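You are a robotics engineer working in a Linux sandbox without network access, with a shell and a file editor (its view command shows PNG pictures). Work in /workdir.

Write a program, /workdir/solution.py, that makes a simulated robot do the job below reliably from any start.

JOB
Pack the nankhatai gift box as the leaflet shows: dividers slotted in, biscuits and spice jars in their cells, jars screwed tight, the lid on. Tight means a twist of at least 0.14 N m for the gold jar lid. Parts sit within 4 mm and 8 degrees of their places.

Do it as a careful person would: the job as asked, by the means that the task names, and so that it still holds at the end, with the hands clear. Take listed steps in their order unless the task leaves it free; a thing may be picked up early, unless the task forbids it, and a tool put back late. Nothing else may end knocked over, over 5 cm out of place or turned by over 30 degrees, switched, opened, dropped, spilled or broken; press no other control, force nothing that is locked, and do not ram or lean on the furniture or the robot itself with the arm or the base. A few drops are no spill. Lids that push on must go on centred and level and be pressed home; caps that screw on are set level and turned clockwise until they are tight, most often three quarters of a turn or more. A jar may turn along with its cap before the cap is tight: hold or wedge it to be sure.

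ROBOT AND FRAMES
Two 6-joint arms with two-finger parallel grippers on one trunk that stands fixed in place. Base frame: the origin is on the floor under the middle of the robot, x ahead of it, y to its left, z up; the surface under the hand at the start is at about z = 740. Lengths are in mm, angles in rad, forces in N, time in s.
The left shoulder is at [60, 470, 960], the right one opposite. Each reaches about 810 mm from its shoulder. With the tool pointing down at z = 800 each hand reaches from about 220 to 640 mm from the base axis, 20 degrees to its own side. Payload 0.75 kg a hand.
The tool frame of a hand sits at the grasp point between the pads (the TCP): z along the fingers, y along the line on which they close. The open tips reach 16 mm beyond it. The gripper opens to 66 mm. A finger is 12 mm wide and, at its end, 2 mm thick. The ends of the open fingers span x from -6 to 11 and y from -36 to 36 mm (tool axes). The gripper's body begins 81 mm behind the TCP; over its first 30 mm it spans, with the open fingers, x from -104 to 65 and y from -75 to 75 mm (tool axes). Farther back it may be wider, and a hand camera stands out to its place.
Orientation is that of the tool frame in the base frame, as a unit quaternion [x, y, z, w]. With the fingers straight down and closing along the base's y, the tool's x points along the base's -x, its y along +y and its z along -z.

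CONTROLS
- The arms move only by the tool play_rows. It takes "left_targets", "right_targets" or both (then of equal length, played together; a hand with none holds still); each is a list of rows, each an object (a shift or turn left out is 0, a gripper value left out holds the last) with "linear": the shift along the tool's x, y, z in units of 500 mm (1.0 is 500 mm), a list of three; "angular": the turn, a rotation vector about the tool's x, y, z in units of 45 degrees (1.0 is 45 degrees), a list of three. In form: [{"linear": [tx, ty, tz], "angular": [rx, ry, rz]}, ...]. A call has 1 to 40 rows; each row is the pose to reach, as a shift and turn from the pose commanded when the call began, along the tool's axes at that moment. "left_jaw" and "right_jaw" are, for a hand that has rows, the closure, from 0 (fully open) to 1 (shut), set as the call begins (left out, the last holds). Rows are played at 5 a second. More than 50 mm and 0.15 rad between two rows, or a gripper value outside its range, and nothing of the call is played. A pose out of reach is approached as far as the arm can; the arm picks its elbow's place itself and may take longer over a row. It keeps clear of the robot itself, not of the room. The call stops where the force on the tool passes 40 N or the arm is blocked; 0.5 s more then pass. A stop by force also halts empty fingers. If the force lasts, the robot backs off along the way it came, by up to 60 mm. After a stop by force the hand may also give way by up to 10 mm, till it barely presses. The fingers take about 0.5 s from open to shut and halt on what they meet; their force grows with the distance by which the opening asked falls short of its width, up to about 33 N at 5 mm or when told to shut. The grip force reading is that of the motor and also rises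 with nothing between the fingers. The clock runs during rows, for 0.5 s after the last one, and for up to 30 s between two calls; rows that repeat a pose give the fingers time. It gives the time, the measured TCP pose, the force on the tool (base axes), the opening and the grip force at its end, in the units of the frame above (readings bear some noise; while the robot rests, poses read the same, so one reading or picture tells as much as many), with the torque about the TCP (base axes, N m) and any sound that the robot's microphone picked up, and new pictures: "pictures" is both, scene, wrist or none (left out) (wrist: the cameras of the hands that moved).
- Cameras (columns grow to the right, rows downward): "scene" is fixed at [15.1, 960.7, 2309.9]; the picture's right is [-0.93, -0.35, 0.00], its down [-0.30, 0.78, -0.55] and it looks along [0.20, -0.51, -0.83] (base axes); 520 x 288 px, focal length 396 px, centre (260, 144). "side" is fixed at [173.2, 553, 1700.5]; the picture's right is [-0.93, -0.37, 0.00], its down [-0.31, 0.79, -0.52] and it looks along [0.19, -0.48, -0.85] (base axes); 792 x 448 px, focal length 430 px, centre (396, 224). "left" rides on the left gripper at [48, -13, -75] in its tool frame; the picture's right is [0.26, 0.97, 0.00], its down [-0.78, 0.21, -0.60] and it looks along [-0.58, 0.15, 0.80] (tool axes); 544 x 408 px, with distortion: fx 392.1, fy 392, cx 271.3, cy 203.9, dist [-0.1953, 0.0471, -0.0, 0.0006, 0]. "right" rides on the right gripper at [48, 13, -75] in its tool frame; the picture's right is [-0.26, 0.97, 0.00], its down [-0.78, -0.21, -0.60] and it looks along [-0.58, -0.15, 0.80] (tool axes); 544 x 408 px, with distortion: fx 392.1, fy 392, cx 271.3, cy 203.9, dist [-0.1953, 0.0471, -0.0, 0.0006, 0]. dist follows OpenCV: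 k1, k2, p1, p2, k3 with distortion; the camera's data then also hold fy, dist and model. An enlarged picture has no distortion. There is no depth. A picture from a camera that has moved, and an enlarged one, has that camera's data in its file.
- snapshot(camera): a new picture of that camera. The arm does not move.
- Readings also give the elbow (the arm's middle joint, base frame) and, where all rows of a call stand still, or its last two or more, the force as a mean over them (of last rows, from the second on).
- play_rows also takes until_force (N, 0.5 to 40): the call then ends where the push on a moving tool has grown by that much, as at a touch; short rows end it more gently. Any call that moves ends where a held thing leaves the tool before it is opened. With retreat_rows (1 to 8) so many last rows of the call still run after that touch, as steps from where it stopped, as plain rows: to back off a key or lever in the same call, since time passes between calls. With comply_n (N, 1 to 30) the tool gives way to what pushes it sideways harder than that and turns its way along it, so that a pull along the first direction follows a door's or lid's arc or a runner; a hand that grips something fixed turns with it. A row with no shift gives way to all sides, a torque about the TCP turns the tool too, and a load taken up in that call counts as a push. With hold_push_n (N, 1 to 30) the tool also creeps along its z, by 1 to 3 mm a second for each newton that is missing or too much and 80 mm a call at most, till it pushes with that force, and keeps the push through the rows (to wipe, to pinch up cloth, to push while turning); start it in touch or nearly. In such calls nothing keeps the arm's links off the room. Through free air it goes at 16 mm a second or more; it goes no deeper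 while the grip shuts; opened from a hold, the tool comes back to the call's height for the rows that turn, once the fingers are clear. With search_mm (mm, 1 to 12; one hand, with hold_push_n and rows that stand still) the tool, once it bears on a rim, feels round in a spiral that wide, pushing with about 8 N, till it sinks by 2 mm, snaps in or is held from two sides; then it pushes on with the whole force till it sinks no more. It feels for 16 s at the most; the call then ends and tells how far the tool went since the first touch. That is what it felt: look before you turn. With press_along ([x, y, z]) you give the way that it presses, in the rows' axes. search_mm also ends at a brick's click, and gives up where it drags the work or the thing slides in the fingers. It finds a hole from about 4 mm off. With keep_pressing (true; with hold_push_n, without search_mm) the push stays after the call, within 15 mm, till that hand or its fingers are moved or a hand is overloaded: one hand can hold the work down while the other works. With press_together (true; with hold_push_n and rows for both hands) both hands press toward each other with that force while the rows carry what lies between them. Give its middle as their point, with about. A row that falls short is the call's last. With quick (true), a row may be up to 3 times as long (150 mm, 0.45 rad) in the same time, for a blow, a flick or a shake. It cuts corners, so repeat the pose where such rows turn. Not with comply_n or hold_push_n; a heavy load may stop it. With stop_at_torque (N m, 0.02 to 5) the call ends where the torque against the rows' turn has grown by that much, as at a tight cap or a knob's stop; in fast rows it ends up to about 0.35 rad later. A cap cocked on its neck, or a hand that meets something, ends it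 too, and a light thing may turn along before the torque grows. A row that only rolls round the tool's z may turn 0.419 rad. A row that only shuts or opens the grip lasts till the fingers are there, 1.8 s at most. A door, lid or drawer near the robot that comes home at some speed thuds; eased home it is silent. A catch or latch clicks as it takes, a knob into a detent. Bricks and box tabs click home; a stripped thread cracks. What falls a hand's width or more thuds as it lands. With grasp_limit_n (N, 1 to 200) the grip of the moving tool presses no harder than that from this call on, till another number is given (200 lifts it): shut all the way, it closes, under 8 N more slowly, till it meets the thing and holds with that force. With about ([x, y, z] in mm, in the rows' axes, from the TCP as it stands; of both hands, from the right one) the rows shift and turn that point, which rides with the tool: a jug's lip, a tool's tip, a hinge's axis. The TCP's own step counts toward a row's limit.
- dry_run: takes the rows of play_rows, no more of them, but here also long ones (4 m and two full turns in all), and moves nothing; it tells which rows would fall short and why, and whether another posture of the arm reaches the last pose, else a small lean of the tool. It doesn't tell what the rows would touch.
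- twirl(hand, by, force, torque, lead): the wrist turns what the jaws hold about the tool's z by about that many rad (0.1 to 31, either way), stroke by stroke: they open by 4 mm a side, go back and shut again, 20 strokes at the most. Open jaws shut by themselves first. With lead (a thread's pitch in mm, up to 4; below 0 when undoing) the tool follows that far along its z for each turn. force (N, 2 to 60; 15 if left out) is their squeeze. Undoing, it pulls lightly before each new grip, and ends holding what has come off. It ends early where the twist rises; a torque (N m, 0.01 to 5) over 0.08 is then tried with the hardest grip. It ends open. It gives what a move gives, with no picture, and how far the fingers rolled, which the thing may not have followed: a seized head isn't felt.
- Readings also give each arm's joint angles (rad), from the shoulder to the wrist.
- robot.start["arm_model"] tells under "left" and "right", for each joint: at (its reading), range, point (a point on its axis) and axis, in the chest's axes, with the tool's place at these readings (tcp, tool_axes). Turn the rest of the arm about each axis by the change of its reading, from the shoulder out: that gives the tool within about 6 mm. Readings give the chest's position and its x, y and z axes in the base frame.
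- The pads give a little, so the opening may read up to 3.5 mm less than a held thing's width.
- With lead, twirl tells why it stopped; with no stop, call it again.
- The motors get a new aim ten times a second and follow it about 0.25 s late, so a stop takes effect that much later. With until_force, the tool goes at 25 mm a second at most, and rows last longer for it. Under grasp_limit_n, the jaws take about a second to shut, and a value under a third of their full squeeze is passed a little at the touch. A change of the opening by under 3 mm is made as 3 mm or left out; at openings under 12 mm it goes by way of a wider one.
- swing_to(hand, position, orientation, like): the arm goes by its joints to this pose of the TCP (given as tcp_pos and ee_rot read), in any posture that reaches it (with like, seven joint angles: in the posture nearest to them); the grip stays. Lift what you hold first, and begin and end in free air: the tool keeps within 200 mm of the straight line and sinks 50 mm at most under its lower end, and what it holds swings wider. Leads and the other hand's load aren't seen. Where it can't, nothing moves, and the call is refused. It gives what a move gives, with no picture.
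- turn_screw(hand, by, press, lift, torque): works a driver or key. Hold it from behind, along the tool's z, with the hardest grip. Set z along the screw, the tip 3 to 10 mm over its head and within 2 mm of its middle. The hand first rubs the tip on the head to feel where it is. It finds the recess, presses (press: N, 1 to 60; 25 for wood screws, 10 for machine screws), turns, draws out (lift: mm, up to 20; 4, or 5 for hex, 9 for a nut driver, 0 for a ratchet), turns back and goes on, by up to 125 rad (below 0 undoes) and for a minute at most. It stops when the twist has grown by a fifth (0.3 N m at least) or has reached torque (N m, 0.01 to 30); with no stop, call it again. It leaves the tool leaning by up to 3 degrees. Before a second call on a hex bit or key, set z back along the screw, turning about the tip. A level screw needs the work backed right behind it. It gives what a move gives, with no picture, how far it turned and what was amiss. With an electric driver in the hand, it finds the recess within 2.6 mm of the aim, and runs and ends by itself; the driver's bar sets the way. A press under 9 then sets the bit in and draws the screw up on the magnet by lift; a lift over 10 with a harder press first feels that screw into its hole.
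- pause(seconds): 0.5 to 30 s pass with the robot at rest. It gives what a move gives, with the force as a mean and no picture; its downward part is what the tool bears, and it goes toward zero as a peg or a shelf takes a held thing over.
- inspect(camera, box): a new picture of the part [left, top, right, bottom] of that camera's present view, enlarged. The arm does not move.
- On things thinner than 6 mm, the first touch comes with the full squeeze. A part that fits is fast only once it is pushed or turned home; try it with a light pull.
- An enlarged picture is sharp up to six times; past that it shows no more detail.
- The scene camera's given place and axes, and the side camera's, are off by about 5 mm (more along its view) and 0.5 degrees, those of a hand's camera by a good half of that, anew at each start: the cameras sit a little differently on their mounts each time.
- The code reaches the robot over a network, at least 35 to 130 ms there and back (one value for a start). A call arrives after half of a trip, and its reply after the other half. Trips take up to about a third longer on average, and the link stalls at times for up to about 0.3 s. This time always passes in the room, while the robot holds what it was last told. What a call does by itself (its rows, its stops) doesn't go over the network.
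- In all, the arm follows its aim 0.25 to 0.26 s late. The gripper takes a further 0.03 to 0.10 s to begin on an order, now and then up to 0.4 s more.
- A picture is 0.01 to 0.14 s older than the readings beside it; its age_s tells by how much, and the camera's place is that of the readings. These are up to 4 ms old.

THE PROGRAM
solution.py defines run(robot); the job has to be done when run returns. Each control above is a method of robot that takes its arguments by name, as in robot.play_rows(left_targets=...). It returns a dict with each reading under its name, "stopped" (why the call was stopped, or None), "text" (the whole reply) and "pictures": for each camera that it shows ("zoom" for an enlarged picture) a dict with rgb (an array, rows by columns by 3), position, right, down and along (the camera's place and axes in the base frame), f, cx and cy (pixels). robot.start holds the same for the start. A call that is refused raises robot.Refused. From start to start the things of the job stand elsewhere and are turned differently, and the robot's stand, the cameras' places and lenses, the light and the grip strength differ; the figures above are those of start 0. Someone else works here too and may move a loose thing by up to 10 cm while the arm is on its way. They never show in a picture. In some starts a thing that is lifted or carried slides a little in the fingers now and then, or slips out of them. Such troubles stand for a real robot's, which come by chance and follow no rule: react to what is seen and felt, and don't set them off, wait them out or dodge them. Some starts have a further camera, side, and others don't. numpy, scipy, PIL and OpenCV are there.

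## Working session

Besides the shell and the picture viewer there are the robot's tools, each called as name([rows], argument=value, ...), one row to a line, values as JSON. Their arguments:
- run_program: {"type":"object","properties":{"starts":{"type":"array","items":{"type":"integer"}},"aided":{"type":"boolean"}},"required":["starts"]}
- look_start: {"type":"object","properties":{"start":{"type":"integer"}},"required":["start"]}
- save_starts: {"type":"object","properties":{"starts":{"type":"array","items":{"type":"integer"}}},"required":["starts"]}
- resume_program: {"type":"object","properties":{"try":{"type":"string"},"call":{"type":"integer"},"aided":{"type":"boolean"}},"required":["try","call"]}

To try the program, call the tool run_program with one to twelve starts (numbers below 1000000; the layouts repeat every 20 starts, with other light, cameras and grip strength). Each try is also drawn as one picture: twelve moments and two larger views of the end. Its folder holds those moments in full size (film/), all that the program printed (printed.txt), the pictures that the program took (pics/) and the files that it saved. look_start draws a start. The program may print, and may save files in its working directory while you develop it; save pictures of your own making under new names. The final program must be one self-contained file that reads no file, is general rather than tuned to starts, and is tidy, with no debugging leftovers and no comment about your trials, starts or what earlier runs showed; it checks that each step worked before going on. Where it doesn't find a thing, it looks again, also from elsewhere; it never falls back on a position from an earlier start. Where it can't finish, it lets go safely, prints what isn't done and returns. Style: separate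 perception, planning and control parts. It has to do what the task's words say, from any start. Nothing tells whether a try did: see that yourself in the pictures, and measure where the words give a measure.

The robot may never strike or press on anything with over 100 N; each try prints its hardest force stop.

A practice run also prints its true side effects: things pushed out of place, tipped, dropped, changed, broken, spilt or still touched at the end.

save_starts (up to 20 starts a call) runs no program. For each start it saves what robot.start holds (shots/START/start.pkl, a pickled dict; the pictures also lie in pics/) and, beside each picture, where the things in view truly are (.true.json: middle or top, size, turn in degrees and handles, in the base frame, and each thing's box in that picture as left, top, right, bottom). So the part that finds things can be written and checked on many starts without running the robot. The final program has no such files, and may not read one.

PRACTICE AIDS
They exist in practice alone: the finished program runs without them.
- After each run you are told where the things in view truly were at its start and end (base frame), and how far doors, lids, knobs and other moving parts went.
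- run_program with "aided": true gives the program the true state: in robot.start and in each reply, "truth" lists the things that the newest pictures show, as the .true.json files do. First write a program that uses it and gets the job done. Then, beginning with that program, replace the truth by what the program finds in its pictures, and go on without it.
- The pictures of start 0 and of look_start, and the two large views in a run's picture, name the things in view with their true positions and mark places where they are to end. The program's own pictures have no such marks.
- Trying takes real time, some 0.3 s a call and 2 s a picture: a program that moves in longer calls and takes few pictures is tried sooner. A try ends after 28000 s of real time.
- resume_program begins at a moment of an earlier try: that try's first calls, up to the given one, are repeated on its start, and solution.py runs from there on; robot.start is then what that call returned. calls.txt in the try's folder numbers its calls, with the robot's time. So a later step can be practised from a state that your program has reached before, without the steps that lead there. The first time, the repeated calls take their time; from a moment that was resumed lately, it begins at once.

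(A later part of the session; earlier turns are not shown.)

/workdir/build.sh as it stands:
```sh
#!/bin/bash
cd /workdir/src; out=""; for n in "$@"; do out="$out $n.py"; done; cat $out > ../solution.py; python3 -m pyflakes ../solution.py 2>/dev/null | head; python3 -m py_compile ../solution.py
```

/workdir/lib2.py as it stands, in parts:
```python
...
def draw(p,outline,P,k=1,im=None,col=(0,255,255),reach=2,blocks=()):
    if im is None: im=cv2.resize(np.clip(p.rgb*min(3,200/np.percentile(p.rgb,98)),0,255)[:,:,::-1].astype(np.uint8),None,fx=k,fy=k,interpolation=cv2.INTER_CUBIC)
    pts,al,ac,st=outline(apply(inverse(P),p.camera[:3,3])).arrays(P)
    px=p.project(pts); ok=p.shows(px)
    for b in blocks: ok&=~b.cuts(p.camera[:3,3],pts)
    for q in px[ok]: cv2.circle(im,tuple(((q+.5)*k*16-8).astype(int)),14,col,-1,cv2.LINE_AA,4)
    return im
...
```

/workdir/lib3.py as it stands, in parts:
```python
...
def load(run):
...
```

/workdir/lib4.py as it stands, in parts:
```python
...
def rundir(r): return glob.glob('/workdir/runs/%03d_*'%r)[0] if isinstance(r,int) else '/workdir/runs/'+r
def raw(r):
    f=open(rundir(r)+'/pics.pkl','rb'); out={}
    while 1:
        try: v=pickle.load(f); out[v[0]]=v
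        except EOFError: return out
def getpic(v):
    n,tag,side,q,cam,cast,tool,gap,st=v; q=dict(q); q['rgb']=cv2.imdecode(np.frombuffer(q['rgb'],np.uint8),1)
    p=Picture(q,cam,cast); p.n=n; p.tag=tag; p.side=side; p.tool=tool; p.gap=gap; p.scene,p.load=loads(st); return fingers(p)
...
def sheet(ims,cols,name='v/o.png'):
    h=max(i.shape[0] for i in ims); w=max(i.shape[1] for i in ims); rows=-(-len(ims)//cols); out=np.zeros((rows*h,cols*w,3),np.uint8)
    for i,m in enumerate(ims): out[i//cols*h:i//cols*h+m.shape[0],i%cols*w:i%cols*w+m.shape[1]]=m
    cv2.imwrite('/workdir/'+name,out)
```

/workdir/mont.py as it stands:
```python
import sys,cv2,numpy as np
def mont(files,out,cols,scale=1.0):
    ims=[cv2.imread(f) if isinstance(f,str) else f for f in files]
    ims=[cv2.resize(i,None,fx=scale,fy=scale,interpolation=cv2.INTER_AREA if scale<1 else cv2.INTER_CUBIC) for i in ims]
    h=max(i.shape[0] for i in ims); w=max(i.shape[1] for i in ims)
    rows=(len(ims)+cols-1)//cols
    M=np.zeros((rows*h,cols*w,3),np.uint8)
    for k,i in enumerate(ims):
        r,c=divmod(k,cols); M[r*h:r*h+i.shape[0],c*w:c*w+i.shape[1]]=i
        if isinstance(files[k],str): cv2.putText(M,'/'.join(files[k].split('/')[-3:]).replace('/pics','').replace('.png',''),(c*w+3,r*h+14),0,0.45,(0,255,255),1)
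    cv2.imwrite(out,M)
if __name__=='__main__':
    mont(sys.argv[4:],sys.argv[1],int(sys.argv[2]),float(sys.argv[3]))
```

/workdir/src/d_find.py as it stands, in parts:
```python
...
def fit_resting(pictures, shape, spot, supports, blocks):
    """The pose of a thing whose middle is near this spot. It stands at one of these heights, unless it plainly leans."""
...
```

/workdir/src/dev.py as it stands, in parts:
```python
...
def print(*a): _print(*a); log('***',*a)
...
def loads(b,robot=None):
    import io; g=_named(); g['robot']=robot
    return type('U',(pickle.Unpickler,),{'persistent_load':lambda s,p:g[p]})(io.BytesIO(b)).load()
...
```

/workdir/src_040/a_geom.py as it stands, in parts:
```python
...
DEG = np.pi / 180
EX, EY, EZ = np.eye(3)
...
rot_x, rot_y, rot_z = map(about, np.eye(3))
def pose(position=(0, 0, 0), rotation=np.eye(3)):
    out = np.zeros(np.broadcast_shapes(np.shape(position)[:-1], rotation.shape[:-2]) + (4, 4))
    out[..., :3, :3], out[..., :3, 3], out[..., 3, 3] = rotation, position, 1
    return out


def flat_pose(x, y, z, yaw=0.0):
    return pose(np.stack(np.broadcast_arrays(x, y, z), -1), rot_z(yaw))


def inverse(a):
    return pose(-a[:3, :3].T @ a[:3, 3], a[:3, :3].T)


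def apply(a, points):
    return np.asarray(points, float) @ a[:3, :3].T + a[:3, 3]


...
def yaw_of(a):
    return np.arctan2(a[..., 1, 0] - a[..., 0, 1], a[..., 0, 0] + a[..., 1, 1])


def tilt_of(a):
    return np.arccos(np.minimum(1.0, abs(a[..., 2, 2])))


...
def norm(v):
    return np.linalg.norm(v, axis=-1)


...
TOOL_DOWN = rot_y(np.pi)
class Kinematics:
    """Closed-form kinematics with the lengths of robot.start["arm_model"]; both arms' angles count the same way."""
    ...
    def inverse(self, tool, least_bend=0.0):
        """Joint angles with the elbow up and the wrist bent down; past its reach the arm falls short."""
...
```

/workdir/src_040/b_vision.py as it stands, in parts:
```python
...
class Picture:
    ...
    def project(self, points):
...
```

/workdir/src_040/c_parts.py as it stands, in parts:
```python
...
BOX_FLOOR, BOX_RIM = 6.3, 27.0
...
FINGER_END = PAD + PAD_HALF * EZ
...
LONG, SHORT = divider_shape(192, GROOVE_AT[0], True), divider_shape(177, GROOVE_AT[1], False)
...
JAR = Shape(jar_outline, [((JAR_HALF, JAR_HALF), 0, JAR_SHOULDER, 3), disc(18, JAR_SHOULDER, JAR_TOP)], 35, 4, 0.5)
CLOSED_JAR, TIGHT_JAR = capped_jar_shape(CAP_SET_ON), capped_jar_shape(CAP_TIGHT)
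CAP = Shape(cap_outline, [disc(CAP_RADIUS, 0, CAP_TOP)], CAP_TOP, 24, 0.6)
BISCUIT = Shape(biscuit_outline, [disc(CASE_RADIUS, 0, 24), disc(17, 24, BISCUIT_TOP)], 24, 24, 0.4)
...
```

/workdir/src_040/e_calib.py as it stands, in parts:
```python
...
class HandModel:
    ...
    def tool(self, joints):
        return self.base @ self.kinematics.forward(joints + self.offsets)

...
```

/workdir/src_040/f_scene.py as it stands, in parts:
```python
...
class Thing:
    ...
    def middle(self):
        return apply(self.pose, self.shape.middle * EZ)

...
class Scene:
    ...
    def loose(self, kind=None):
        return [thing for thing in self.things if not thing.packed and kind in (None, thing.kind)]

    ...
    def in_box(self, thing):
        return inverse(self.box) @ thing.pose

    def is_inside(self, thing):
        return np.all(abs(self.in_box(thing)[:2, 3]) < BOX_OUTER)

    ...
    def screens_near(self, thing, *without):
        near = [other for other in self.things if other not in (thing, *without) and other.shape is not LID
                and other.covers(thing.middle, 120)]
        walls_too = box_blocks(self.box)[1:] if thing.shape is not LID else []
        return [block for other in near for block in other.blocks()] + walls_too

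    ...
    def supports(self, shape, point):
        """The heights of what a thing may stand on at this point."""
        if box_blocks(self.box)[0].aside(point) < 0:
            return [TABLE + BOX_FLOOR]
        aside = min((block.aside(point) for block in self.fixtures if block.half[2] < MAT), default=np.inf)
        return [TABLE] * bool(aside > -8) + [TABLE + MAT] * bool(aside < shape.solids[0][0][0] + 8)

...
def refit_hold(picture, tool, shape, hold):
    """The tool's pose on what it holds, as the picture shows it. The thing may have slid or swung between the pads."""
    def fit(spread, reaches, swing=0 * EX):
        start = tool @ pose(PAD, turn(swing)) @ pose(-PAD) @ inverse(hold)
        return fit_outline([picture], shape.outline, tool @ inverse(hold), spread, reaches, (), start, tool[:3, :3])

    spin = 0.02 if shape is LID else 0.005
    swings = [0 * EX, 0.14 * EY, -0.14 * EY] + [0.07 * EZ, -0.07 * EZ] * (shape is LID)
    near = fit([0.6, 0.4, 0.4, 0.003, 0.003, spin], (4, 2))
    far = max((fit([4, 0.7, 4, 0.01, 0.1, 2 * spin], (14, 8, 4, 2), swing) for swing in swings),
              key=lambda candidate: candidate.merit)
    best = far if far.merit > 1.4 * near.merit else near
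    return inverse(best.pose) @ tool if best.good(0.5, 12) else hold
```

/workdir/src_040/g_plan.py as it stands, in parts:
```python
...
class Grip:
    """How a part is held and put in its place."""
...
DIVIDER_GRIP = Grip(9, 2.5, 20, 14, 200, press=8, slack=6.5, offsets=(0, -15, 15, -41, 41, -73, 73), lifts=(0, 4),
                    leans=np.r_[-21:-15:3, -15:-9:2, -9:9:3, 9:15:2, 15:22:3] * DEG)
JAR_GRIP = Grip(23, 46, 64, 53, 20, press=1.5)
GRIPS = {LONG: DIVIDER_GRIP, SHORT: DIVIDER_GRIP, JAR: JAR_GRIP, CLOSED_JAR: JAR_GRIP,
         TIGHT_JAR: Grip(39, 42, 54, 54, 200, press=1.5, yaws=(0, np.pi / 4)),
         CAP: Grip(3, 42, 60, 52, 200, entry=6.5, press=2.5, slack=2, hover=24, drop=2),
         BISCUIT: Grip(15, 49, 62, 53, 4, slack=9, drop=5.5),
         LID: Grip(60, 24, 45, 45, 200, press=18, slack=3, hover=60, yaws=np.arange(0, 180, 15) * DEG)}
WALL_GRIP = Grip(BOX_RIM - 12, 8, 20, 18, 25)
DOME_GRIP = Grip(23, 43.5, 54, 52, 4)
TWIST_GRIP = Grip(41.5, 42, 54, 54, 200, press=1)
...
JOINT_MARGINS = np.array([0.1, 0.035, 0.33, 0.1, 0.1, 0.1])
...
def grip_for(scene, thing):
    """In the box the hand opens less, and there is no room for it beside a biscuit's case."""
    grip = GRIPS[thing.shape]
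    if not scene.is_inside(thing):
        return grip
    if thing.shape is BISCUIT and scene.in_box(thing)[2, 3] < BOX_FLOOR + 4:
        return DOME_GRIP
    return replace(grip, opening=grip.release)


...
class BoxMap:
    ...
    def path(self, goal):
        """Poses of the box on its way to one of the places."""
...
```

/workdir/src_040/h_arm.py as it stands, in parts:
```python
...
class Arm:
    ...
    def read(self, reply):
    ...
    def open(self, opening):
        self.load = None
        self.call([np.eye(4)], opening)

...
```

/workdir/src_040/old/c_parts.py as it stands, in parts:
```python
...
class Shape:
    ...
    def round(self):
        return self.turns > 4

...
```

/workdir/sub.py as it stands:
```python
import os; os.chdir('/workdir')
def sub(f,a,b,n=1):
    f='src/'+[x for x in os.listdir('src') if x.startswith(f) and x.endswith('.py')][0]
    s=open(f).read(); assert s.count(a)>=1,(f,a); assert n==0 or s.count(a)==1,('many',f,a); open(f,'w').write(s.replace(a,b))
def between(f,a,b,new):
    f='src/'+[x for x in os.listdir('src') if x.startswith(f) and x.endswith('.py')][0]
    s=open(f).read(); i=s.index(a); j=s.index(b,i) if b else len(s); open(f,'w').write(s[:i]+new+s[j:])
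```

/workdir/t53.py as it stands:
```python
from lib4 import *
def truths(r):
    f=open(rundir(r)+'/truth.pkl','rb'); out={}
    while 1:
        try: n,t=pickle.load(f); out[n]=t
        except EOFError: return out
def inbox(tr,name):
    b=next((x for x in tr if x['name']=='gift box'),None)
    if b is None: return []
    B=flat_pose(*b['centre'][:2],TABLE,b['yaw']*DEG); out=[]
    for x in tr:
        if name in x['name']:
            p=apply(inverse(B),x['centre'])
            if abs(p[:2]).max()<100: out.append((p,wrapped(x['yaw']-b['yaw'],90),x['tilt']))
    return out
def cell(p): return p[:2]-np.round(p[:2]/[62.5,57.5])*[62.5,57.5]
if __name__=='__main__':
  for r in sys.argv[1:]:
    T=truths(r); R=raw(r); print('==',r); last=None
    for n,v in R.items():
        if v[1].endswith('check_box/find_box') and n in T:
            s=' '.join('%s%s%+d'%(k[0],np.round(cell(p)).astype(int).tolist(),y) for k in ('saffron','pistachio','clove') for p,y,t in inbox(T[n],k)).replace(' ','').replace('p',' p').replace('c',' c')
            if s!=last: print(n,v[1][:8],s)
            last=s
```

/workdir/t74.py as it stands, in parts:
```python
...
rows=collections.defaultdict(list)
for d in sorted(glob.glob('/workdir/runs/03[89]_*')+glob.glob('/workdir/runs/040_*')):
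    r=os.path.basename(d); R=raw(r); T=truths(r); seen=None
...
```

```bash
cd /workdir; cat > t75.py <<'E'
from t53 import *
ims=[]
for r,n in (('038_start123',133),('038_start124',124),('038_start138',109),('039_start156',133),('038_start136',121),('040_start162',137)):
    R=raw(r); T=truths(r); sc,load=loads(R[n][8]); o=load.origin
    m=max(k for k in R if k<n and R[k][1].endswith('look_closely') and 'check' not in R[k][1])
    c=min(T[m],key=lambda t:norm(np.array(t['centre'])-o[:3,3]))
    print(r,m,n,c['centre'],c['tilt'],'mine',o[:3,3],round(tilt_of(o)/DEG),'sup',sc.supports(BISCUIT,o[:3,3]))
    L=open(rundir(r)+'/dev.txt').read().split('\n'); i=[j for j,l in enumerate(L) if l.startswith('  p%d resting'%m)][0]
    for l in L[i:i+6]: print('    ',l.strip()[:120])
    p=getpic(R[m]); ims.append(draw(p,biscuit_outline,o,1.5))
    px=p.project(o[:3,3]+15*EZ)*1.5; x,y=np.clip(px.astype(int)-150,0,None); ims[-1]=cv2.resize(ims[-1][y:y+300,x:x+300],(450,450))
sheet(ims,3)
E
python3 t75.py
```

```text
038_start123 131 133 [282.0, -222.0, 762.0] 18 mine [ 282.8 -223.3  747.8] 1 sup [740.0, 748.0]
     p131 resting 94/96 [1.4 0.2 3.6 0.0 -0.0 -0.7] z 747.6
     p132 refit rose biscuit 42/72 [-1.3 -0.6 0.2 0.2 -0.6 0.0]
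     move c640 [0.5 0.7 0.7 0.1 0.2 0.3] e2.24 tilt 7 gap 63.0
     move c641 [0.7 0.1 -2.0 0.4 -0.4 -0.4] e2.25 tilt 7 gap 63.0
     shut c642 45.2 [-1.0 -0.2 -1.1 -0.3 0.1 -0.0]
     move c643 [-1.5 0.7 -0.1 -0.1 0.4 0.3] e2.24 tilt 7 gap 45.2
038_start124 122 124 [378.0, -190.0, 762.0] 19 mine [ 376.5 -187.7  746.7] 1 sup [740.0, 748.0]
     p122 resting 95/96 [1.3 -0.2 0.9 0.0 -0.0 0.0] z 746.6
     p123 refit rose biscuit 40/73 [-0.6 -0.5 0.1 0.2 -0.5 0.0]
     move c618 [0.7 0.8 -0.3 0.3 -0.2 0.2] e1.88 tilt 6 gap 63.0
     move c619 [-1.0 -1.5 -1.3 -0.2 0.1 -0.2] e1.89 tilt 6 gap 63.0
     shut c620 44.9 [-0.4 0.5 -0.3 0.1 0.1 0.4]
     move c621 [-1.6 -1.2 -0.8 -0.1 0.0 -0.0] e1.89 tilt 6 gap 44.9
038_start138 107 109 [379.0, -139.0, 763.0] 20 mine [ 377.8 -137.6  747.5] 1 sup [740.0, 748.0]
     p107 resting 94/96 [1.9 1.1 0.1 0.0 -0.0 0.9] z 747.3
     p108 refit rose biscuit 51/75 [-0.6 -0.5 0.2 0.2 -0.6 0.0]
     move c529 [1.6 0.8 0.5 0.2 0.0 -0.2] e1.72 tilt 7 gap 63.0
     move c530 [1.2 -1.2 -0.8 -0.2 -0.0 -0.1] e1.73 tilt 7 gap 63.0
     shut c531 45.3 [-0.2 -0.1 -0.4 -0.0 0.0 0.1]
     move c532 [-1.2 -1.1 -3.7 -0.3 0.4 0.1] e1.72 tilt 6 gap 45.3
039_start156 131 133 [331.0, -130.0, 763.0] 21 mine [ 327.4 -128.2  748.9] 0 sup [740.0, 748.0]
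     p131 resting 81/96 [1.2 0.2 -0.0 0.0 -0.0 0.0] z 747.2
     p132 refit rose biscuit 36/72 [-0.9 -0.5 1.7 0.1 -0.5 -0.0]
     move c619 [0.6 1.0 1.0 -0.1 0.0 -0.1] e1.82 tilt 6 gap 61.9
     move c620 [-0.1 -0.1 1.5 0.1 -0.0 -0.1] e1.83 tilt 6 gap 61.9
     shut c621 45.4 [-0.6 0.2 -1.1 0.2 -0.0 0.0]
     move c622 [-1.0 -1.0 -4.1 0.0 0.2 -0.1] e1.83 tilt 7 gap 45.4
038_start136 118 121 [331.0, -130.0, 763.0] 21 mine [ 329.7 -125.7  748.4] 9 sup [740.0, 748.0]
     p118 resting 90/96 [1.9 -0.2 0.0 6.0 -4.2 0.0] z 747.5
     p119 refit rose biscuit 44/73 [0.5 -1.9 0.2 -5.7 -4.6 -0.9]
     p120 refit rose biscuit 38/72 [-0.4 1.7 0.7 3.0 0.4 0.5]
     move c586 [1.6 1.1 0.9 -0.3 -0.2 0.2] e1.82 tilt 5 gap 61.9
     move c587 [-0.7 -0.7 0.4 0.4 0.0 -0.2] e1.84 tilt 5 gap 61.9
     shut c588 47.8 [-0.3 -1.6 -2.2 -0.3 0.2 0.1]
040_start162 135 137 [277.0, -144.0, 762.0] 18 mine [ 282.4 -143.8  746.8] 10 sup [740.0, 748.0]
     p135 resting 95/96 [-0.3 -0.1 0.6 -2.7 -11.0 1.7] z 746.2
     p136 refit rose biscuit 55/78 [-0.8 1.5 0.6 4.2 0.9 0.8]
     move c623 [-1.0 0.2 0.3 0.0 0.1 -0.1] e2.03 tilt 7 gap 63.0
     move c624 [-0.2 -1.2 -0.1 0.1 0.1 0.1] e2.03 tilt 7 gap 63.0
     shut c625 48.0 [1.1 0.9 0.2 0.1 -0.3 0.4]
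     move c626 [0.7 -1.3 -1.7 -0.4 -0.2 0.1] e2.02 tilt 7 gap 48.0
```

View /workdir/v/o.png

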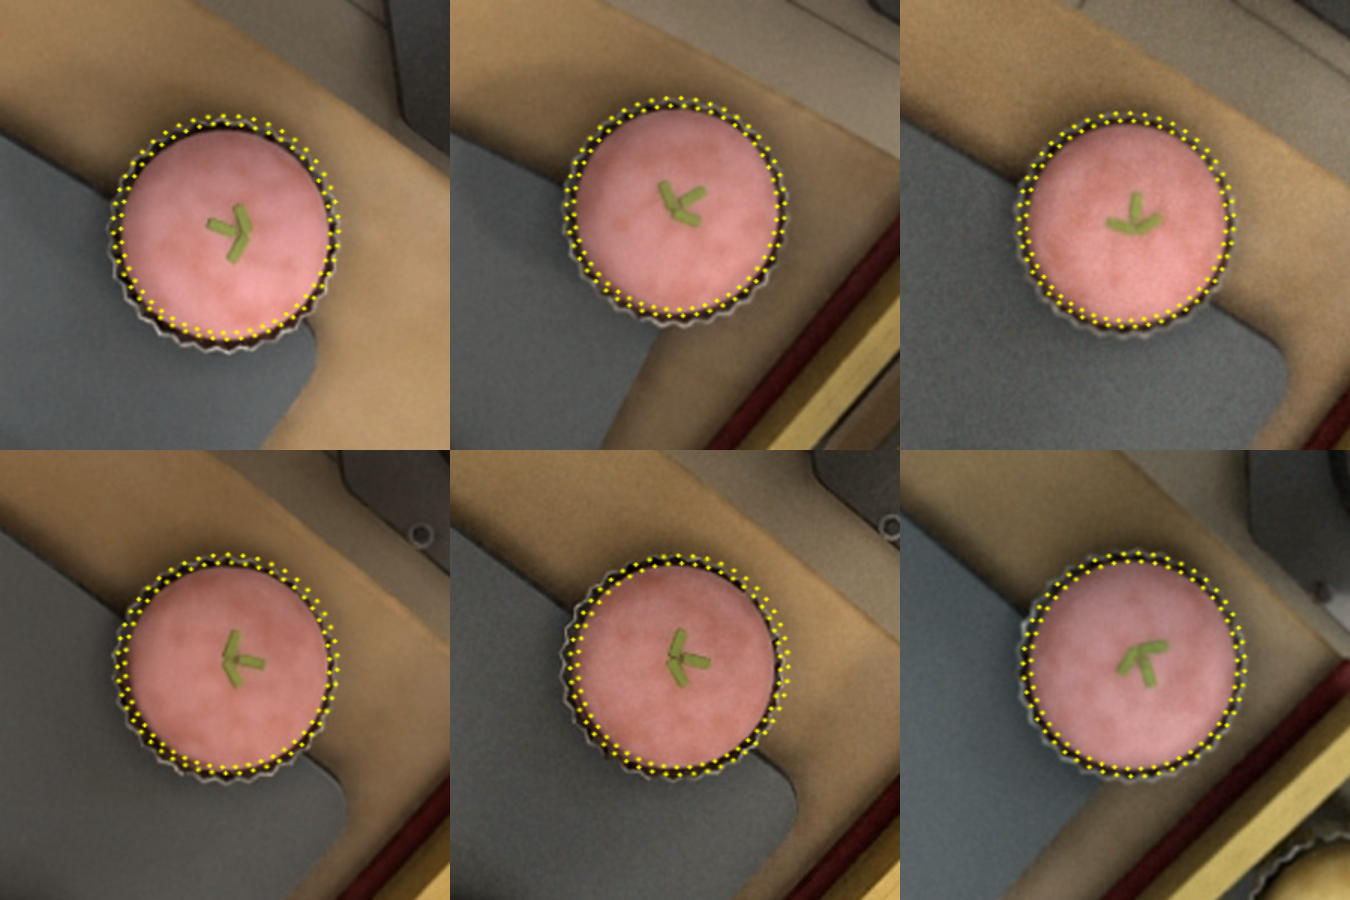

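```bash
cd /workdir; cat > t76.py <<'E'
from t53 import *
import os,collections
cases=[]
for d in sorted(glob.glob('/workdir/runs/03[89]_*')+glob.glob('/workdir/runs/040_*')):
    r=os.path.basename(d); R=raw(r); T=truths(r)
    for n,v in R.items():
        if v[1]=='do/grasp' or v[1].endswith('grasp'):
            if not R[n-1][1].endswith('look_closely') or n not in T: continue
            sc,_=loads(v[8]); tip=apply(v[6],FINGER_END)
            t=min(sc.loose(),key=lambda t:norm(t.middle[:2]-tip[:2]))
            if t.shape not in (BISCUIT,JAR,CAP) or sc.is_inside(t): continue
            c=min(T[n],key=lambda x:norm(np.array(x['centre'])-t.middle)); tl=min(c['tilt'],180-c['tilt'])
            sup=sc.supports(t.shape,t.middle)
            if len(sup)>1 or tl>3: cases.append((r,n,R[n-1],v,sc.things.index(t),c,tl,sup))
pickle.dump(cases,open('lean.pkl','wb')); print(len(cases))
E
python3 t76.py; cat > t77.py <<'E'
from t53 import *
for r,n,va,vb,i,c,tl,sup in pickle.load(open('lean.pkl','rb')):
    a,b=getpic(va),getpic(vb); sc=b.scene; t=sc.things[i]
    f=fit_resting([a,b],t.shape,flat_pose(*t.middle,yaw_of(t.pose)),sup,sc.screens_near(t))
    print(r[9:],n,t.kind.name[:7],len(sup),'true tilt',tl,'z',c['centre'][2],'| old %.0f'%(tilt_of(t.pose)/DEG),'%.1f'%t.pose[2,3],'| joint %.0f'%(tilt_of(f.pose)/DEG),'%.1f'%f.pose[2,3],'%d/%d'%(f.matched,f.seen),'!!!' if abs(tilt_of(f.pose)/DEG-tl)>5 else '', '???' if abs(tilt_of(t.pose)/DEG-tl)>5 else '')
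E
python3 t77.py
```

```text
57
121 83 jar lid 2 true tilt 0 z 756.0 | old 8 746.2 | joint 16 746.4 104/114 !!! ???
123 84 jar lid 2 true tilt 0 z 768.0 | old 5 748.2 | joint 5 749.0 106/120  ???
123 132 rose bi 2 true tilt 18 z 762.0 | old 0 747.6 | joint 17 747.0 171/192  ???
124 94 jar lid 2 true tilt 0 z 768.0 | old 12 746.0 | joint 12 746.2 97/103 !!! ???
124 123 rose bi 2 true tilt 19 z 762.0 | old 0 746.6 | joint 17 747.0 167/192  ???
127 63 clove j 2 true tilt 11 z 766.0 | old 4 747.3 | joint 9 745.0 143/175  ???
135 75 jar lid 2 true tilt 0 z 768.0 | old 16 745.1 | joint 17 747.2 108/126 !!! ???
136 70 pistach 2 true tilt 17 z 767.0 | old 17 747.7 | joint 18 747.1 160/182  
136 87 jar lid 2 true tilt 0 z 746.0 | old 3 738.0 | joint 5 740.1 97/112  
136 119 rose bi 2 true tilt 21 z 763.0 | old 7 747.5 | joint 14 747.3 129/171 !!! ???
138 65 saffron 2 true tilt 0 z 762.0 | old 0 740.8 | joint 2 739.9 145/174  
138 69 pistach 2 true tilt 15 z 767.0 | old 17 749.8 | joint 15 746.3 138/175  
138 85 jar lid 2 true tilt 0 z 768.0 | old 4 738.2 | joint 0 740.7 90/116  
138 108 rose bi 2 true tilt 20 z 763.0 | old 0 747.3 | joint 18 747.7 180/192  ???
141 98 jar lid 2 true tilt 0 z 756.0 | old 9 745.2 | joint 9 746.2 100/107 !!! ???
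147 63 clove j 2 true tilt 11 z 766.0 | old 5 746.3 | joint 10 745.6 139/173  ???
147 69 pistach 2 true tilt 15 z 767.0 | old 19 751.7 | joint 16 746.0 135/175  
150 70 pistach 2 true tilt 0 z 770.0 | old 1 750.2 | joint 0 750.3 145/178  
150 126 cocoa b 2 true tilt 0 z 756.0 | old 0 739.7 | joint 2 739.9 142/182  
155 81 jar lid 2 true tilt 0 z 768.0 | old 14 745.3 | joint 14 745.8 118/125 !!! ???
155 86 jar lid 1 true tilt 21 z 753.0 | old 0 747.2 | joint 0 748.1 109/116 !!! ???
155 91 jar lid 2 true tilt 21 z 753.0 | old 21 747.7 | joint 21 748.3 125/125  
156 70 pistach 2 true tilt 16 z 767.0 | old 15 747.2 | joint 16 747.3 168/184  
156 80 jar lid 2 true tilt 0 z 746.0 | old 4 738.0 | joint 5 740.5 95/112  
156 123 cardamo 2 true tilt 0 z 764.0 | old 4 749.9 | joint 6 749.5 140/185 !!! 
156 132 rose bi 2 true tilt 21 z 763.0 | old 0 747.2 | joint 18 748.2 144/192  ???
158 62 saffron 2 true tilt 0 z 762.0 | old 0 743.7 | joint 3 740.8 158/172  
158 70 pistach 2 true tilt 15 z 767.0 | old 18 750.7 | joint 15 747.1 149/178  
158 87 jar lid 2 true tilt 0 z 768.0 | old 4 737.7 | joint 5 740.0 98/111 !!! 
158 106 rose bi 2 true tilt 20 z 763.0 | old 9 746.3 | joint 13 746.1 168/192 !!! ???
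158 115 rose bi 2 true tilt 18 z 762.0 | old 12 745.7 | joint 17 747.8 179/192  ???
160 93 jar lid 2 true tilt 0 z 754.0 | old 3 746.5 | joint 4 748.0 105/121  
160 98 jar lid 2 true tilt 0 z 768.0 | old 5 748.2 | joint 5 748.7 114/122  ???
162 62 saffron 2 true tilt 0 z 762.0 | old 0 743.0 | joint 0 741.8 165/176  
162 107 cardamo 2 true tilt 0 z 764.0 | old 0 748.0 | joint 6 749.0 143/181 !!! 
162 136 rose bi 2 true tilt 18 z 762.0 | old 11 746.2 | joint 14 746.6 141/169  ???
163 81 jar lid 2 true tilt 0 z 768.0 | old 5 747.6 | joint 5 749.0 109/122  
163 92 jar lid 2 true tilt 0 z 746.0 | old 4 738.4 | joint 5 741.0 93/117 !!! 
163 161 rose bi 2 true tilt 18 z 762.0 | old 10 746.2 | joint 9 747.0 144/172 !!! ???
163 166 rose bi 2 true tilt 13 z 761.0 | old 0 745.9 | joint 14 746.5 175/192  ???
165 80 jar lid 2 true tilt 0 z 756.0 | old 18 745.6 | joint 15 746.0 90/96 !!! ???
166 70 clove j 2 true tilt 9 z 766.0 | old 7 751.9 | joint 13 747.3 117/175  
166 76 jar lid 2 true tilt 0 z 754.0 | old 19 745.1 | joint 16 747.1 88/96 !!! ???
166 98 cocoa b 2 true tilt 0 z 764.0 | old 0 747.6 | joint 1 747.8 115/165  
166 103 rose bi 2 true tilt 0 z 764.0 | old 0 748.9 | joint 0 748.9 136/161  
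166 108 cardamo 2 true tilt 0 z 764.0 | old 2 748.7 | joint 0 748.6 149/184  
168 97 cocoa b 2 true tilt 0 z 764.0 | old 0 748.2 | joint 2 747.9 123/169  
171 73 jar lid 2 true tilt 0 z 768.0 | old 14 745.3 | joint 14 746.4 115/123 !!! ???
171 113 rose bi 2 true tilt 0 z 764.0 | old 0 748.8 | joint 0 749.1 138/169  
171 132 cocoa b 2 true tilt 0 z 756.0 | old 2 739.9 | joint 2 739.4 113/164  
172 78 jar lid 2 true tilt 0 z 746.0 | old 13 742.5 | joint 13 744.1 117/121 !!! ???
172 102 cocoa b 2 true tilt 0 z 764.0 | old 0 748.1 | joint 2 748.1 129/176  
173 63 pistach 2 true tilt 0 z 770.0 | old 0 750.5 | joint 0 749.4 152/177  
174 135 cardamo 2 true tilt 0 z 756.0 | old 0 740.6 | joint 0 740.7 170/192  
179 70 clove j 2 true tilt 13 z 766.0 | old 6 745.5 | joint 14 745.5 138/179  ???
179 76 jar lid 2 true tilt 0 z 768.0 | old 0 747.6 | joint 0 748.1 110/117  
179 118 rose bi 2 true tilt 19 z 762.0 | old 13 746.4 | joint 15 747.6 159/187  ???
```

```bash
cd /workdir; cat > t78.py <<'E'
from t53 import *
ims=[]
for r,n in (('038_start127',119),('039_start147',134),('040_start171',119),('038_start127',141),('039_start147',158),('042_start173',127)):
    p=getpic(raw(r)[n]); l=p.load; h=refit_hold(p,p.tool,BISCUIT,l.hold)
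    im=draw(p,biscuit_outline,p.tool@inverse(l.hold),1.5,col=(0,255,0)); draw(p,biscuit_outline,p.tool@inverse(h),1.5,im,(255,0,0))
    px=p.project(apply(p.tool@inverse(l.hold),15*EZ))*1.5; x,y=np.clip(px.astype(int)-225,0,None); ims.append(im[y:y+450,x:x+450])
sheet(ims,3)
E
python3 t78.py
```

```text
(no output)
```

View /workdir/v/o.png

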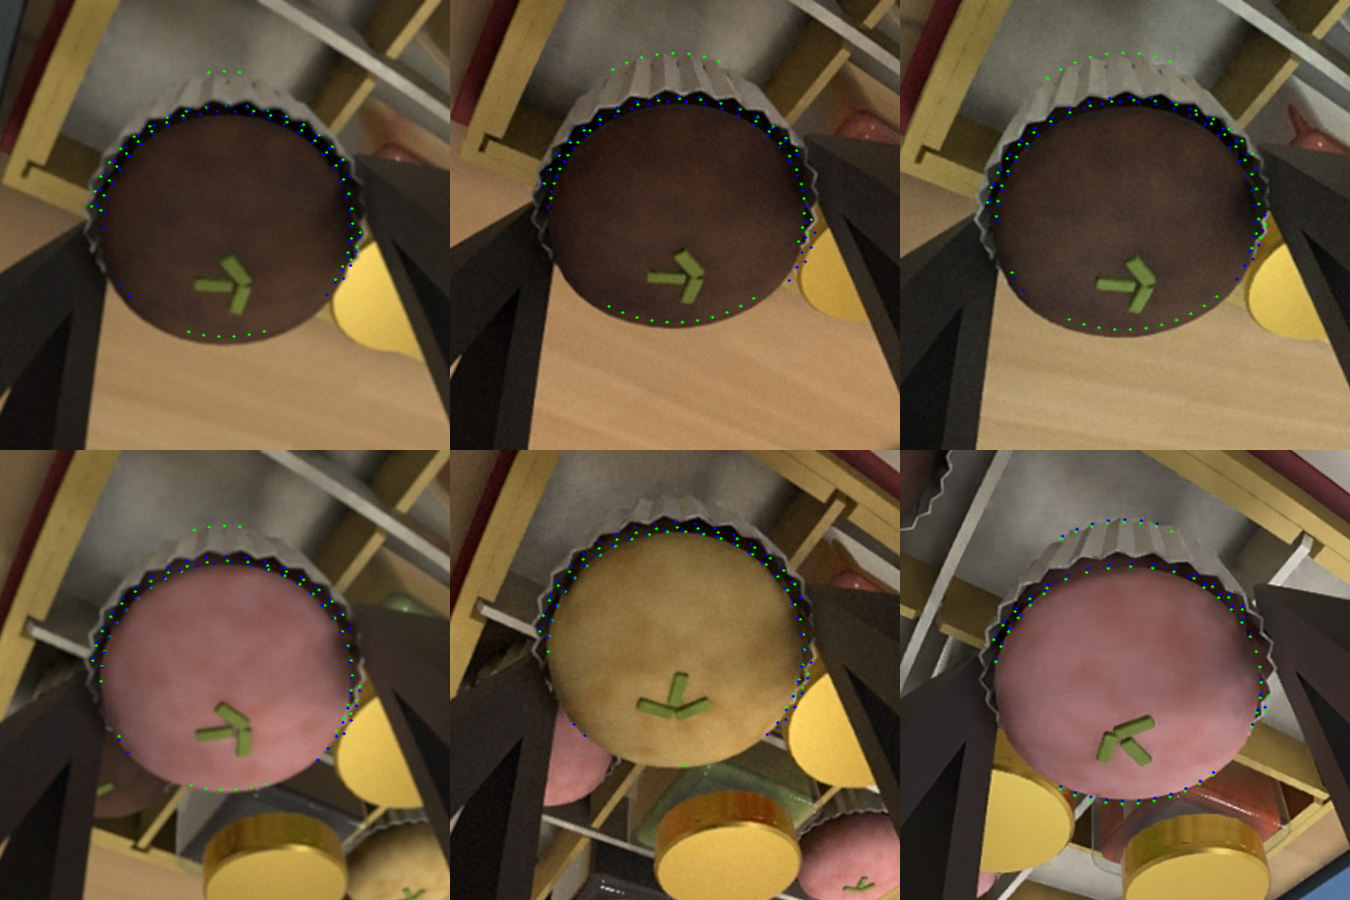

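```bash
cd /workdir; cat > t79.py <<'E'
import glob,re,os,sys,collections
import numpy as np
S=collections.defaultdict(list)
for d in sorted(glob.glob('runs/03[89]*')+glob.glob('runs/040*')):
    L=open(d+'/dev.txt').read().split('\n')
    for l in L:
        if l.startswith('STEP'): k=l.split()[3] if l.split()[2]!='lid' else 'cap'
        if ' held ' in l and '!!' not in l and '***' not in l:
            fs=[tuple(map(int,x.split('/'))) for x in l[:l.index('[')].split()[2:]]; m=[a*a/max(b,1) for a,b in fs]; j=1+int(np.argmax(m[1:]))
            if m[j]>1.4*m[0]: S[k].append('%d/%d>%d/%d'%(*fs[0],*fs[j]))
            S[k+' near'].append(fs[0][0]/max(fs[0][1],1))
for k,v in S.items(): print(k, np.percentile(v,[2,10,50,90]).round(2) if 'near' in k else ' '.join(v))
E
python3 t79.py
```

```text
divider near [0.24 0.51 0.79 1.  ]
jar near [0.57 0.69 0.87 0.93]
cap near [0.45 0.62 0.89 0.97]
cap 24/34>34/35 33/45>40/42 16/34>32/34 16/43>33/35 24/34>31/34 23/34>32/34 28/38>36/39 33/50>42/48 32/47>42/46 22/33>32/34 22/47>40/45 29/47>40/44 29/47>43/45 19/34>32/34 29/41>38/41 23/33>31/34 27/34>33/34 24/34>33/35 26/42>36/43 22/34>39/41 8/34>41/49 26/46>37/42 27/48>43/44
jar 54/83>78/89 50/79>64/77 42/84>67/77 43/81>66/82 48/74>69/79 58/75>72/76 52/79>53/56 38/65>62/78 62/79>73/75 60/87>70/81 57/84>70/88
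biscuit near [0.27 0.42 0.59 0.71]
biscuit 22/55>34/54 8/47>27/39 23/55>27/51 13/41>25/45 18/45>31/52 27/50>32/49 21/53>31/56 31/56>41/58 23/53>34/54 18/56>34/54 31/53>36/48 32/55>40/54 31/54>39/59 21/53>29/50 14/44>30/48 21/47>30/52 25/55>37/51 25/55>30/53 22/53>31/54 33/55>40/52 18/54>32/48 28/50>37/57 22/51>32/51 24/51>39/62 29/52>36/52 22/45>28/48 17/45>32/52 24/48>31/53 21/54>28/49 29/56>35/55 29/57>39/56 18/56>34/55 23/55>28/55 17/56>25/55 22/42>29/48 24/53>29/49 31/53>39/53 14/58>31/54 35/56>43/54 25/52>31/53 24/53>32/53 30/51>40/56 15/82>71/84 32/56>38/56 7/59>14/66
lid near [0.47 0.81 0.88 0.97]
lid 19/95>80/96
divider 10/23>12/23
```

```bash
cd /workdir; cat > e.py <<'E'
from sub import *
sub('f_','best = far if far.merit > 1.4 * near.merit else near','best = far if far.merit > 1.4 * near.merit and far.share > 0.78 else near')
between('g_','JAR_GRIP = Grip(','         TIGHT_JAR: Grip','''SHOULDER_GRIP = Grip(23, 46, 64, 53, 20, press=1.5)
GRIPS = {LONG: DIVIDER_GRIP, SHORT: DIVIDER_GRIP, CLOSED_JAR: SHOULDER_GRIP,
         JAR: Grip(19, 46, 64, 53, 20, slack=8, drop=4),
''')
sub('g_','BISCUIT: Grip(15, 49, 62, 53, 4, slack=9, drop=5.5)','BISCUIT: Grip(11.5, 49, 62, 53, 4, slack=13, drop=9)')
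sub('g_','DOME_GRIP = Grip(23, 43.5, 54, 52, 4)','GRIPS_IN_CELL = {JAR: replace(SHOULDER_GRIP, opening=53), BISCUIT: Grip(23, 43.5, 54, 52, 4)}')
sub('g_','''    """In the box the hand opens less, and there is no room for it beside a biscuit's case."""''','''    """In the box the hand opens less, and its fingers have to stay over the dividers."""''')
sub('g_','''    if thing.shape is BISCUIT and scene.in_box(thing)[2, 3] < BOX_FLOOR + 4:
        return DOME_GRIP
''','''    if thing.shape in GRIPS_IN_CELL and scene.in_box(thing)[2, 3] < BOX_FLOOR + 4:
        return GRIPS_IN_CELL[thing.shape]
''')
E
python3 e.py; python3 - <<'E'
from lib4 import *
st=pickle.load(open('shots/0/start.pkl','rb'))
for s in ('left','right'):
    k=Kinematics(st,s); print(np.round(k.limits,2).tolist(),k.shoulder,k.upper,k.fore,k.hand,k.crank)
for i in (3,7,11):
    st=pickle.load(open('shots/%d/start.pkl'%i,'rb')); print(Kinematics(st,'left').shoulder,Kinematics(st,'right').shoulder)
st=pickle.load(open('shots/0/start.pkl','rb')); k=Kinematics(st,'left')
for P in ((350,20,890),(400,20,890),(350,20,950),(300,20,900),(450,20,900)):
  for lean in (90,75,60):
    out=[]
    for yaw in (0,-20,-40):
      for flip in (0,np.pi):
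        R=rot_z(yaw*DEG)@rot_x(-lean*DEG)@rot_z(flip)@TOOL_DOWN
        q=k.inverse(pose(P,R)); ok=np.all((q>k.limits[:,0]+JOINT_MARGINS)&(q<k.limits[:,1]-JOINT_MARGINS))
        out.append(('+' if ok else '-')+' '.join('%.1f'%v for v in q[2:]))
    print(P,lean,' | '.join(out))
E
```

```text
[[-3.05, 3.05], [-1.82, 1.22], [0.03, 3.11], [-3.05, 3.05], [-1.83, 2.2], [-3.05, 3.05]] [ 60.2 470.1 960. ] 305.83436693739975 299.98643302656205 199.72375922758908 0.19598845271995424
[[-3.05, 3.05], [-1.82, 1.22], [0.03, 3.11], [-3.05, 3.05], [-1.83, 2.2], [-3.05, 3.05]] [  60.2 -469.9  960. ] 305.84520594575287 300.0149996250187 199.7264879779344 0.19593960576087582
[ 60.1 470.1 960. ] [  60.1 -469.9  960. ]
[ 60.  470.  960.1] [  60.  -470.   960.1]
[ 60.  470.1 960.3] [  60.  -469.9  960.3]
(350, 20, 890) 90 +1.9 -2.2 1.2 1.2 | +1.9 -2.2 1.2 -2.0 | +1.7 -1.8 1.4 0.9 | +1.7 -1.8 1.4 -2.2 | +1.3 -1.5 1.6 0.7 | +1.3 -1.5 1.6 -2.5
(350, 20, 890) 75 +1.9 -2.0 0.9 1.0 | +1.9 -2.0 0.9 -2.2 | +1.7 -1.6 1.2 0.8 | +1.7 -1.6 1.2 -2.4 | +1.3 -1.3 1.5 0.6 | +1.3 -1.3 1.5 -2.5
(350, 20, 890) 60 +1.9 -1.7 0.7 0.6 | +1.9 -1.7 0.7 -2.5 | +1.6 -1.3 1.0 0.5 | +1.6 -1.3 1.0 -2.6 | +1.3 -1.1 1.3 0.5 | +1.3 -1.1 1.3 -2.7
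(400, 20, 890) 90 +1.8 -2.1 1.2 1.1 | +1.8 -2.1 1.2 -2.1 | +1.5 -1.7 1.4 0.8 | +1.5 -1.7 1.4 -2.4 | +1.0 -1.5 1.7 0.5 | +1.0 -1.5 1.7 -2.6
(400, 20, 890) 75 +1.8 -1.9 1.0 0.9 | +1.8 -1.9 1.0 -2.3 | +1.5 -1.5 1.2 0.6 | +1.5 -1.5 1.2 -2.5 | +1.0 -1.3 1.6 0.5 | +1.0 -1.3 1.6 -2.7
(400, 20, 890) 60 +1.7 -1.5 0.7 0.5 | +1.7 -1.5 0.7 -2.7 | +1.4 -1.2 1.1 0.4 | +1.4 -1.2 1.1 -2.7 | +1.0 -1.1 1.5 0.4 | +1.0 -1.1 1.5 -2.8
(350, 20, 950) 90 +2.0 -2.2 1.2 1.1 | +2.0 -2.2 1.2 -2.1 | +1.7 -1.8 1.4 0.8 | +1.7 -1.8 1.4 -2.3 | +1.3 -1.5 1.6 0.6 | +1.3 -1.5 1.6 -2.6
(350, 20, 950) 75 +1.9 -1.9 0.9 0.8 | +1.9 -1.9 0.9 -2.3 | +1.7 -1.5 1.2 0.6 | +1.7 -1.5 1.2 -2.5 | +1.3 -1.3 1.5 0.5 | +1.3 -1.3 1.5 -2.7
(350, 20, 950) 60 +1.8 -1.5 0.7 0.4 | +1.8 -1.5 0.7 -2.8 | +1.6 -1.2 1.0 0.3 | +1.6 -1.2 1.0 -2.8 | +1.3 -1.1 1.4 0.3 | +1.3 -1.1 1.4 -2.8
(300, 20, 900) 90 +2.1 -2.3 1.3 1.3 | +2.1 -2.3 1.3 -1.9 | +1.9 -1.9 1.4 1.0 | +1.9 -1.9 1.4 -2.1 | +1.5 -1.6 1.6 0.8 | +1.5 -1.6 1.6 -2.3
(300, 20, 900) 75 +2.1 -2.2 0.9 1.1 | +2.1 -2.2 0.9 -2.1 | +1.9 -1.7 1.1 0.8 | +1.9 -1.7 1.1 -2.3 | +1.5 -1.4 1.4 0.7 | +1.5 -1.4 1.4 -2.5
(300, 20, 900) 60 +2.0 -1.8 0.6 0.7 | +2.0 -1.8 0.6 -2.4 | +1.8 -1.4 0.9 0.6 | +1.8 -1.4 0.9 -2.6 | +1.5 -1.1 1.3 0.5 | +1.5 -1.1 1.3 -2.6
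(450, 20, 900) 90 +1.6 -2.0 1.2 0.9 | +1.6 -2.0 1.2 -2.2 | +1.2 -1.7 1.4 0.6 | +1.2 -1.7 1.4 -2.5 | -0.5 -1.5 1.7 0.2 | -0.5 -1.5 1.7 -2.9
(450, 20, 900) 75 +1.6 -1.8 1.0 0.7 | +1.6 -1.8 1.0 -2.4 | +1.2 -1.4 1.3 0.5 | +1.2 -1.4 1.3 -2.7 | -0.6 -1.3 1.7 0.2 | -0.6 -1.3 1.7 -2.9
(450, 20, 900) 60 +1.5 -1.4 0.8 0.3 | +1.5 -1.4 0.8 -2.8 | +1.2 -1.1 1.2 0.3 | +1.2 -1.1 1.2 -2.9 | +0.6 -1.0 1.6 0.2 | -0.6 -1.0 1.6 -3.0
```

```bash
cd /workdir; ls; cat b.sh; wc -l src/*.py
```

```text
__pycache__
b.sh
build.sh
cases.pkl
crop.py
crops.py
e.py
e1.py
e10.py
e11.py
e2.py
e3.py
e4.py
e5.py
err.pkl
ev.py
fit1.pkl
fit2.pkl
kin.py
kin_test.py
lean.pkl
lg.sh
lib0.py
lib1.py
lib2.py
lib3.py
lib4.py
mont.py
pics
run.txt
runs
shots
show.py
show_truth.py
show_truth2.py
solution.py
src
src_031
src_037
src_038
src_040
start0
sub.py
t1.py
t10.py
t11.py
t12.py
t13.py
t14.py
t15.py
t2.py
t20.py
t21.py
t22.py
t23.py
t24.py
t25.py
t26.py
t27.py
t28.py
t29.py
t3.py
t30.py
t31.py
t32.py
t33.py
t34.py
t35.py
t36.py
t37.py
t38.py
t4.py
t40.py
t41.py
t42.py
t43.py
t44.py
t45.py
t46.py
t47.py
t48.py
t49.py
t5.py
t50.py
t51.py
t52.py
t53.py
t54.py
t55.py
t56.py
t57.py
t58.py
t59.py
t6.py
t60.py
t61.py
t62.py
t63.py
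t64.py
t65.py
t66.py
t67.py
t68.py
t69.py
t7.py
t70.py
t71.py
t72.py
t73.py
t74.py
t75.py
t76.py
t77.py
t78.py
t79.py
t8.py
t9.py
truth_all.pkl
v
views.py
vis0.py
x1.sh
x2.sh
x3.sh
xa.py
#!/bin/bash
# ./b.sh [run call [limit [extra.py]]]: development build;  ./b.sh final
cd /workdir
if [ "$1" = final ]; then ./build.sh a_geom b_vision c_parts d_find e_calib f_scene g_plan h_arm i_job; exit; fi
./build.sh a_geom b_vision c_parts d_find e_calib f_scene g_plan h_arm i_job dev
[ -n "$1" ] && sed -i "s/^RESUME=None/RESUME=('$1',$2)/" solution.py
[ -n "$3" ] && sed -i "s/^LIMIT=999/LIMIT=$3/" solution.py
[ -n "$4" ] && cat $4 >> solution.py
exit 0
   168 src/a_geom.py
   218 src/b_vision.py
   281 src/c_parts.py
   214 src/d_find.py
   113 src/dev.py
    75 src/e_calib.py
   254 src/f_scene.py
   352 src/g_plan.py
   163 src/h_arm.py
   479 src/i_job.py
  2317 total
```

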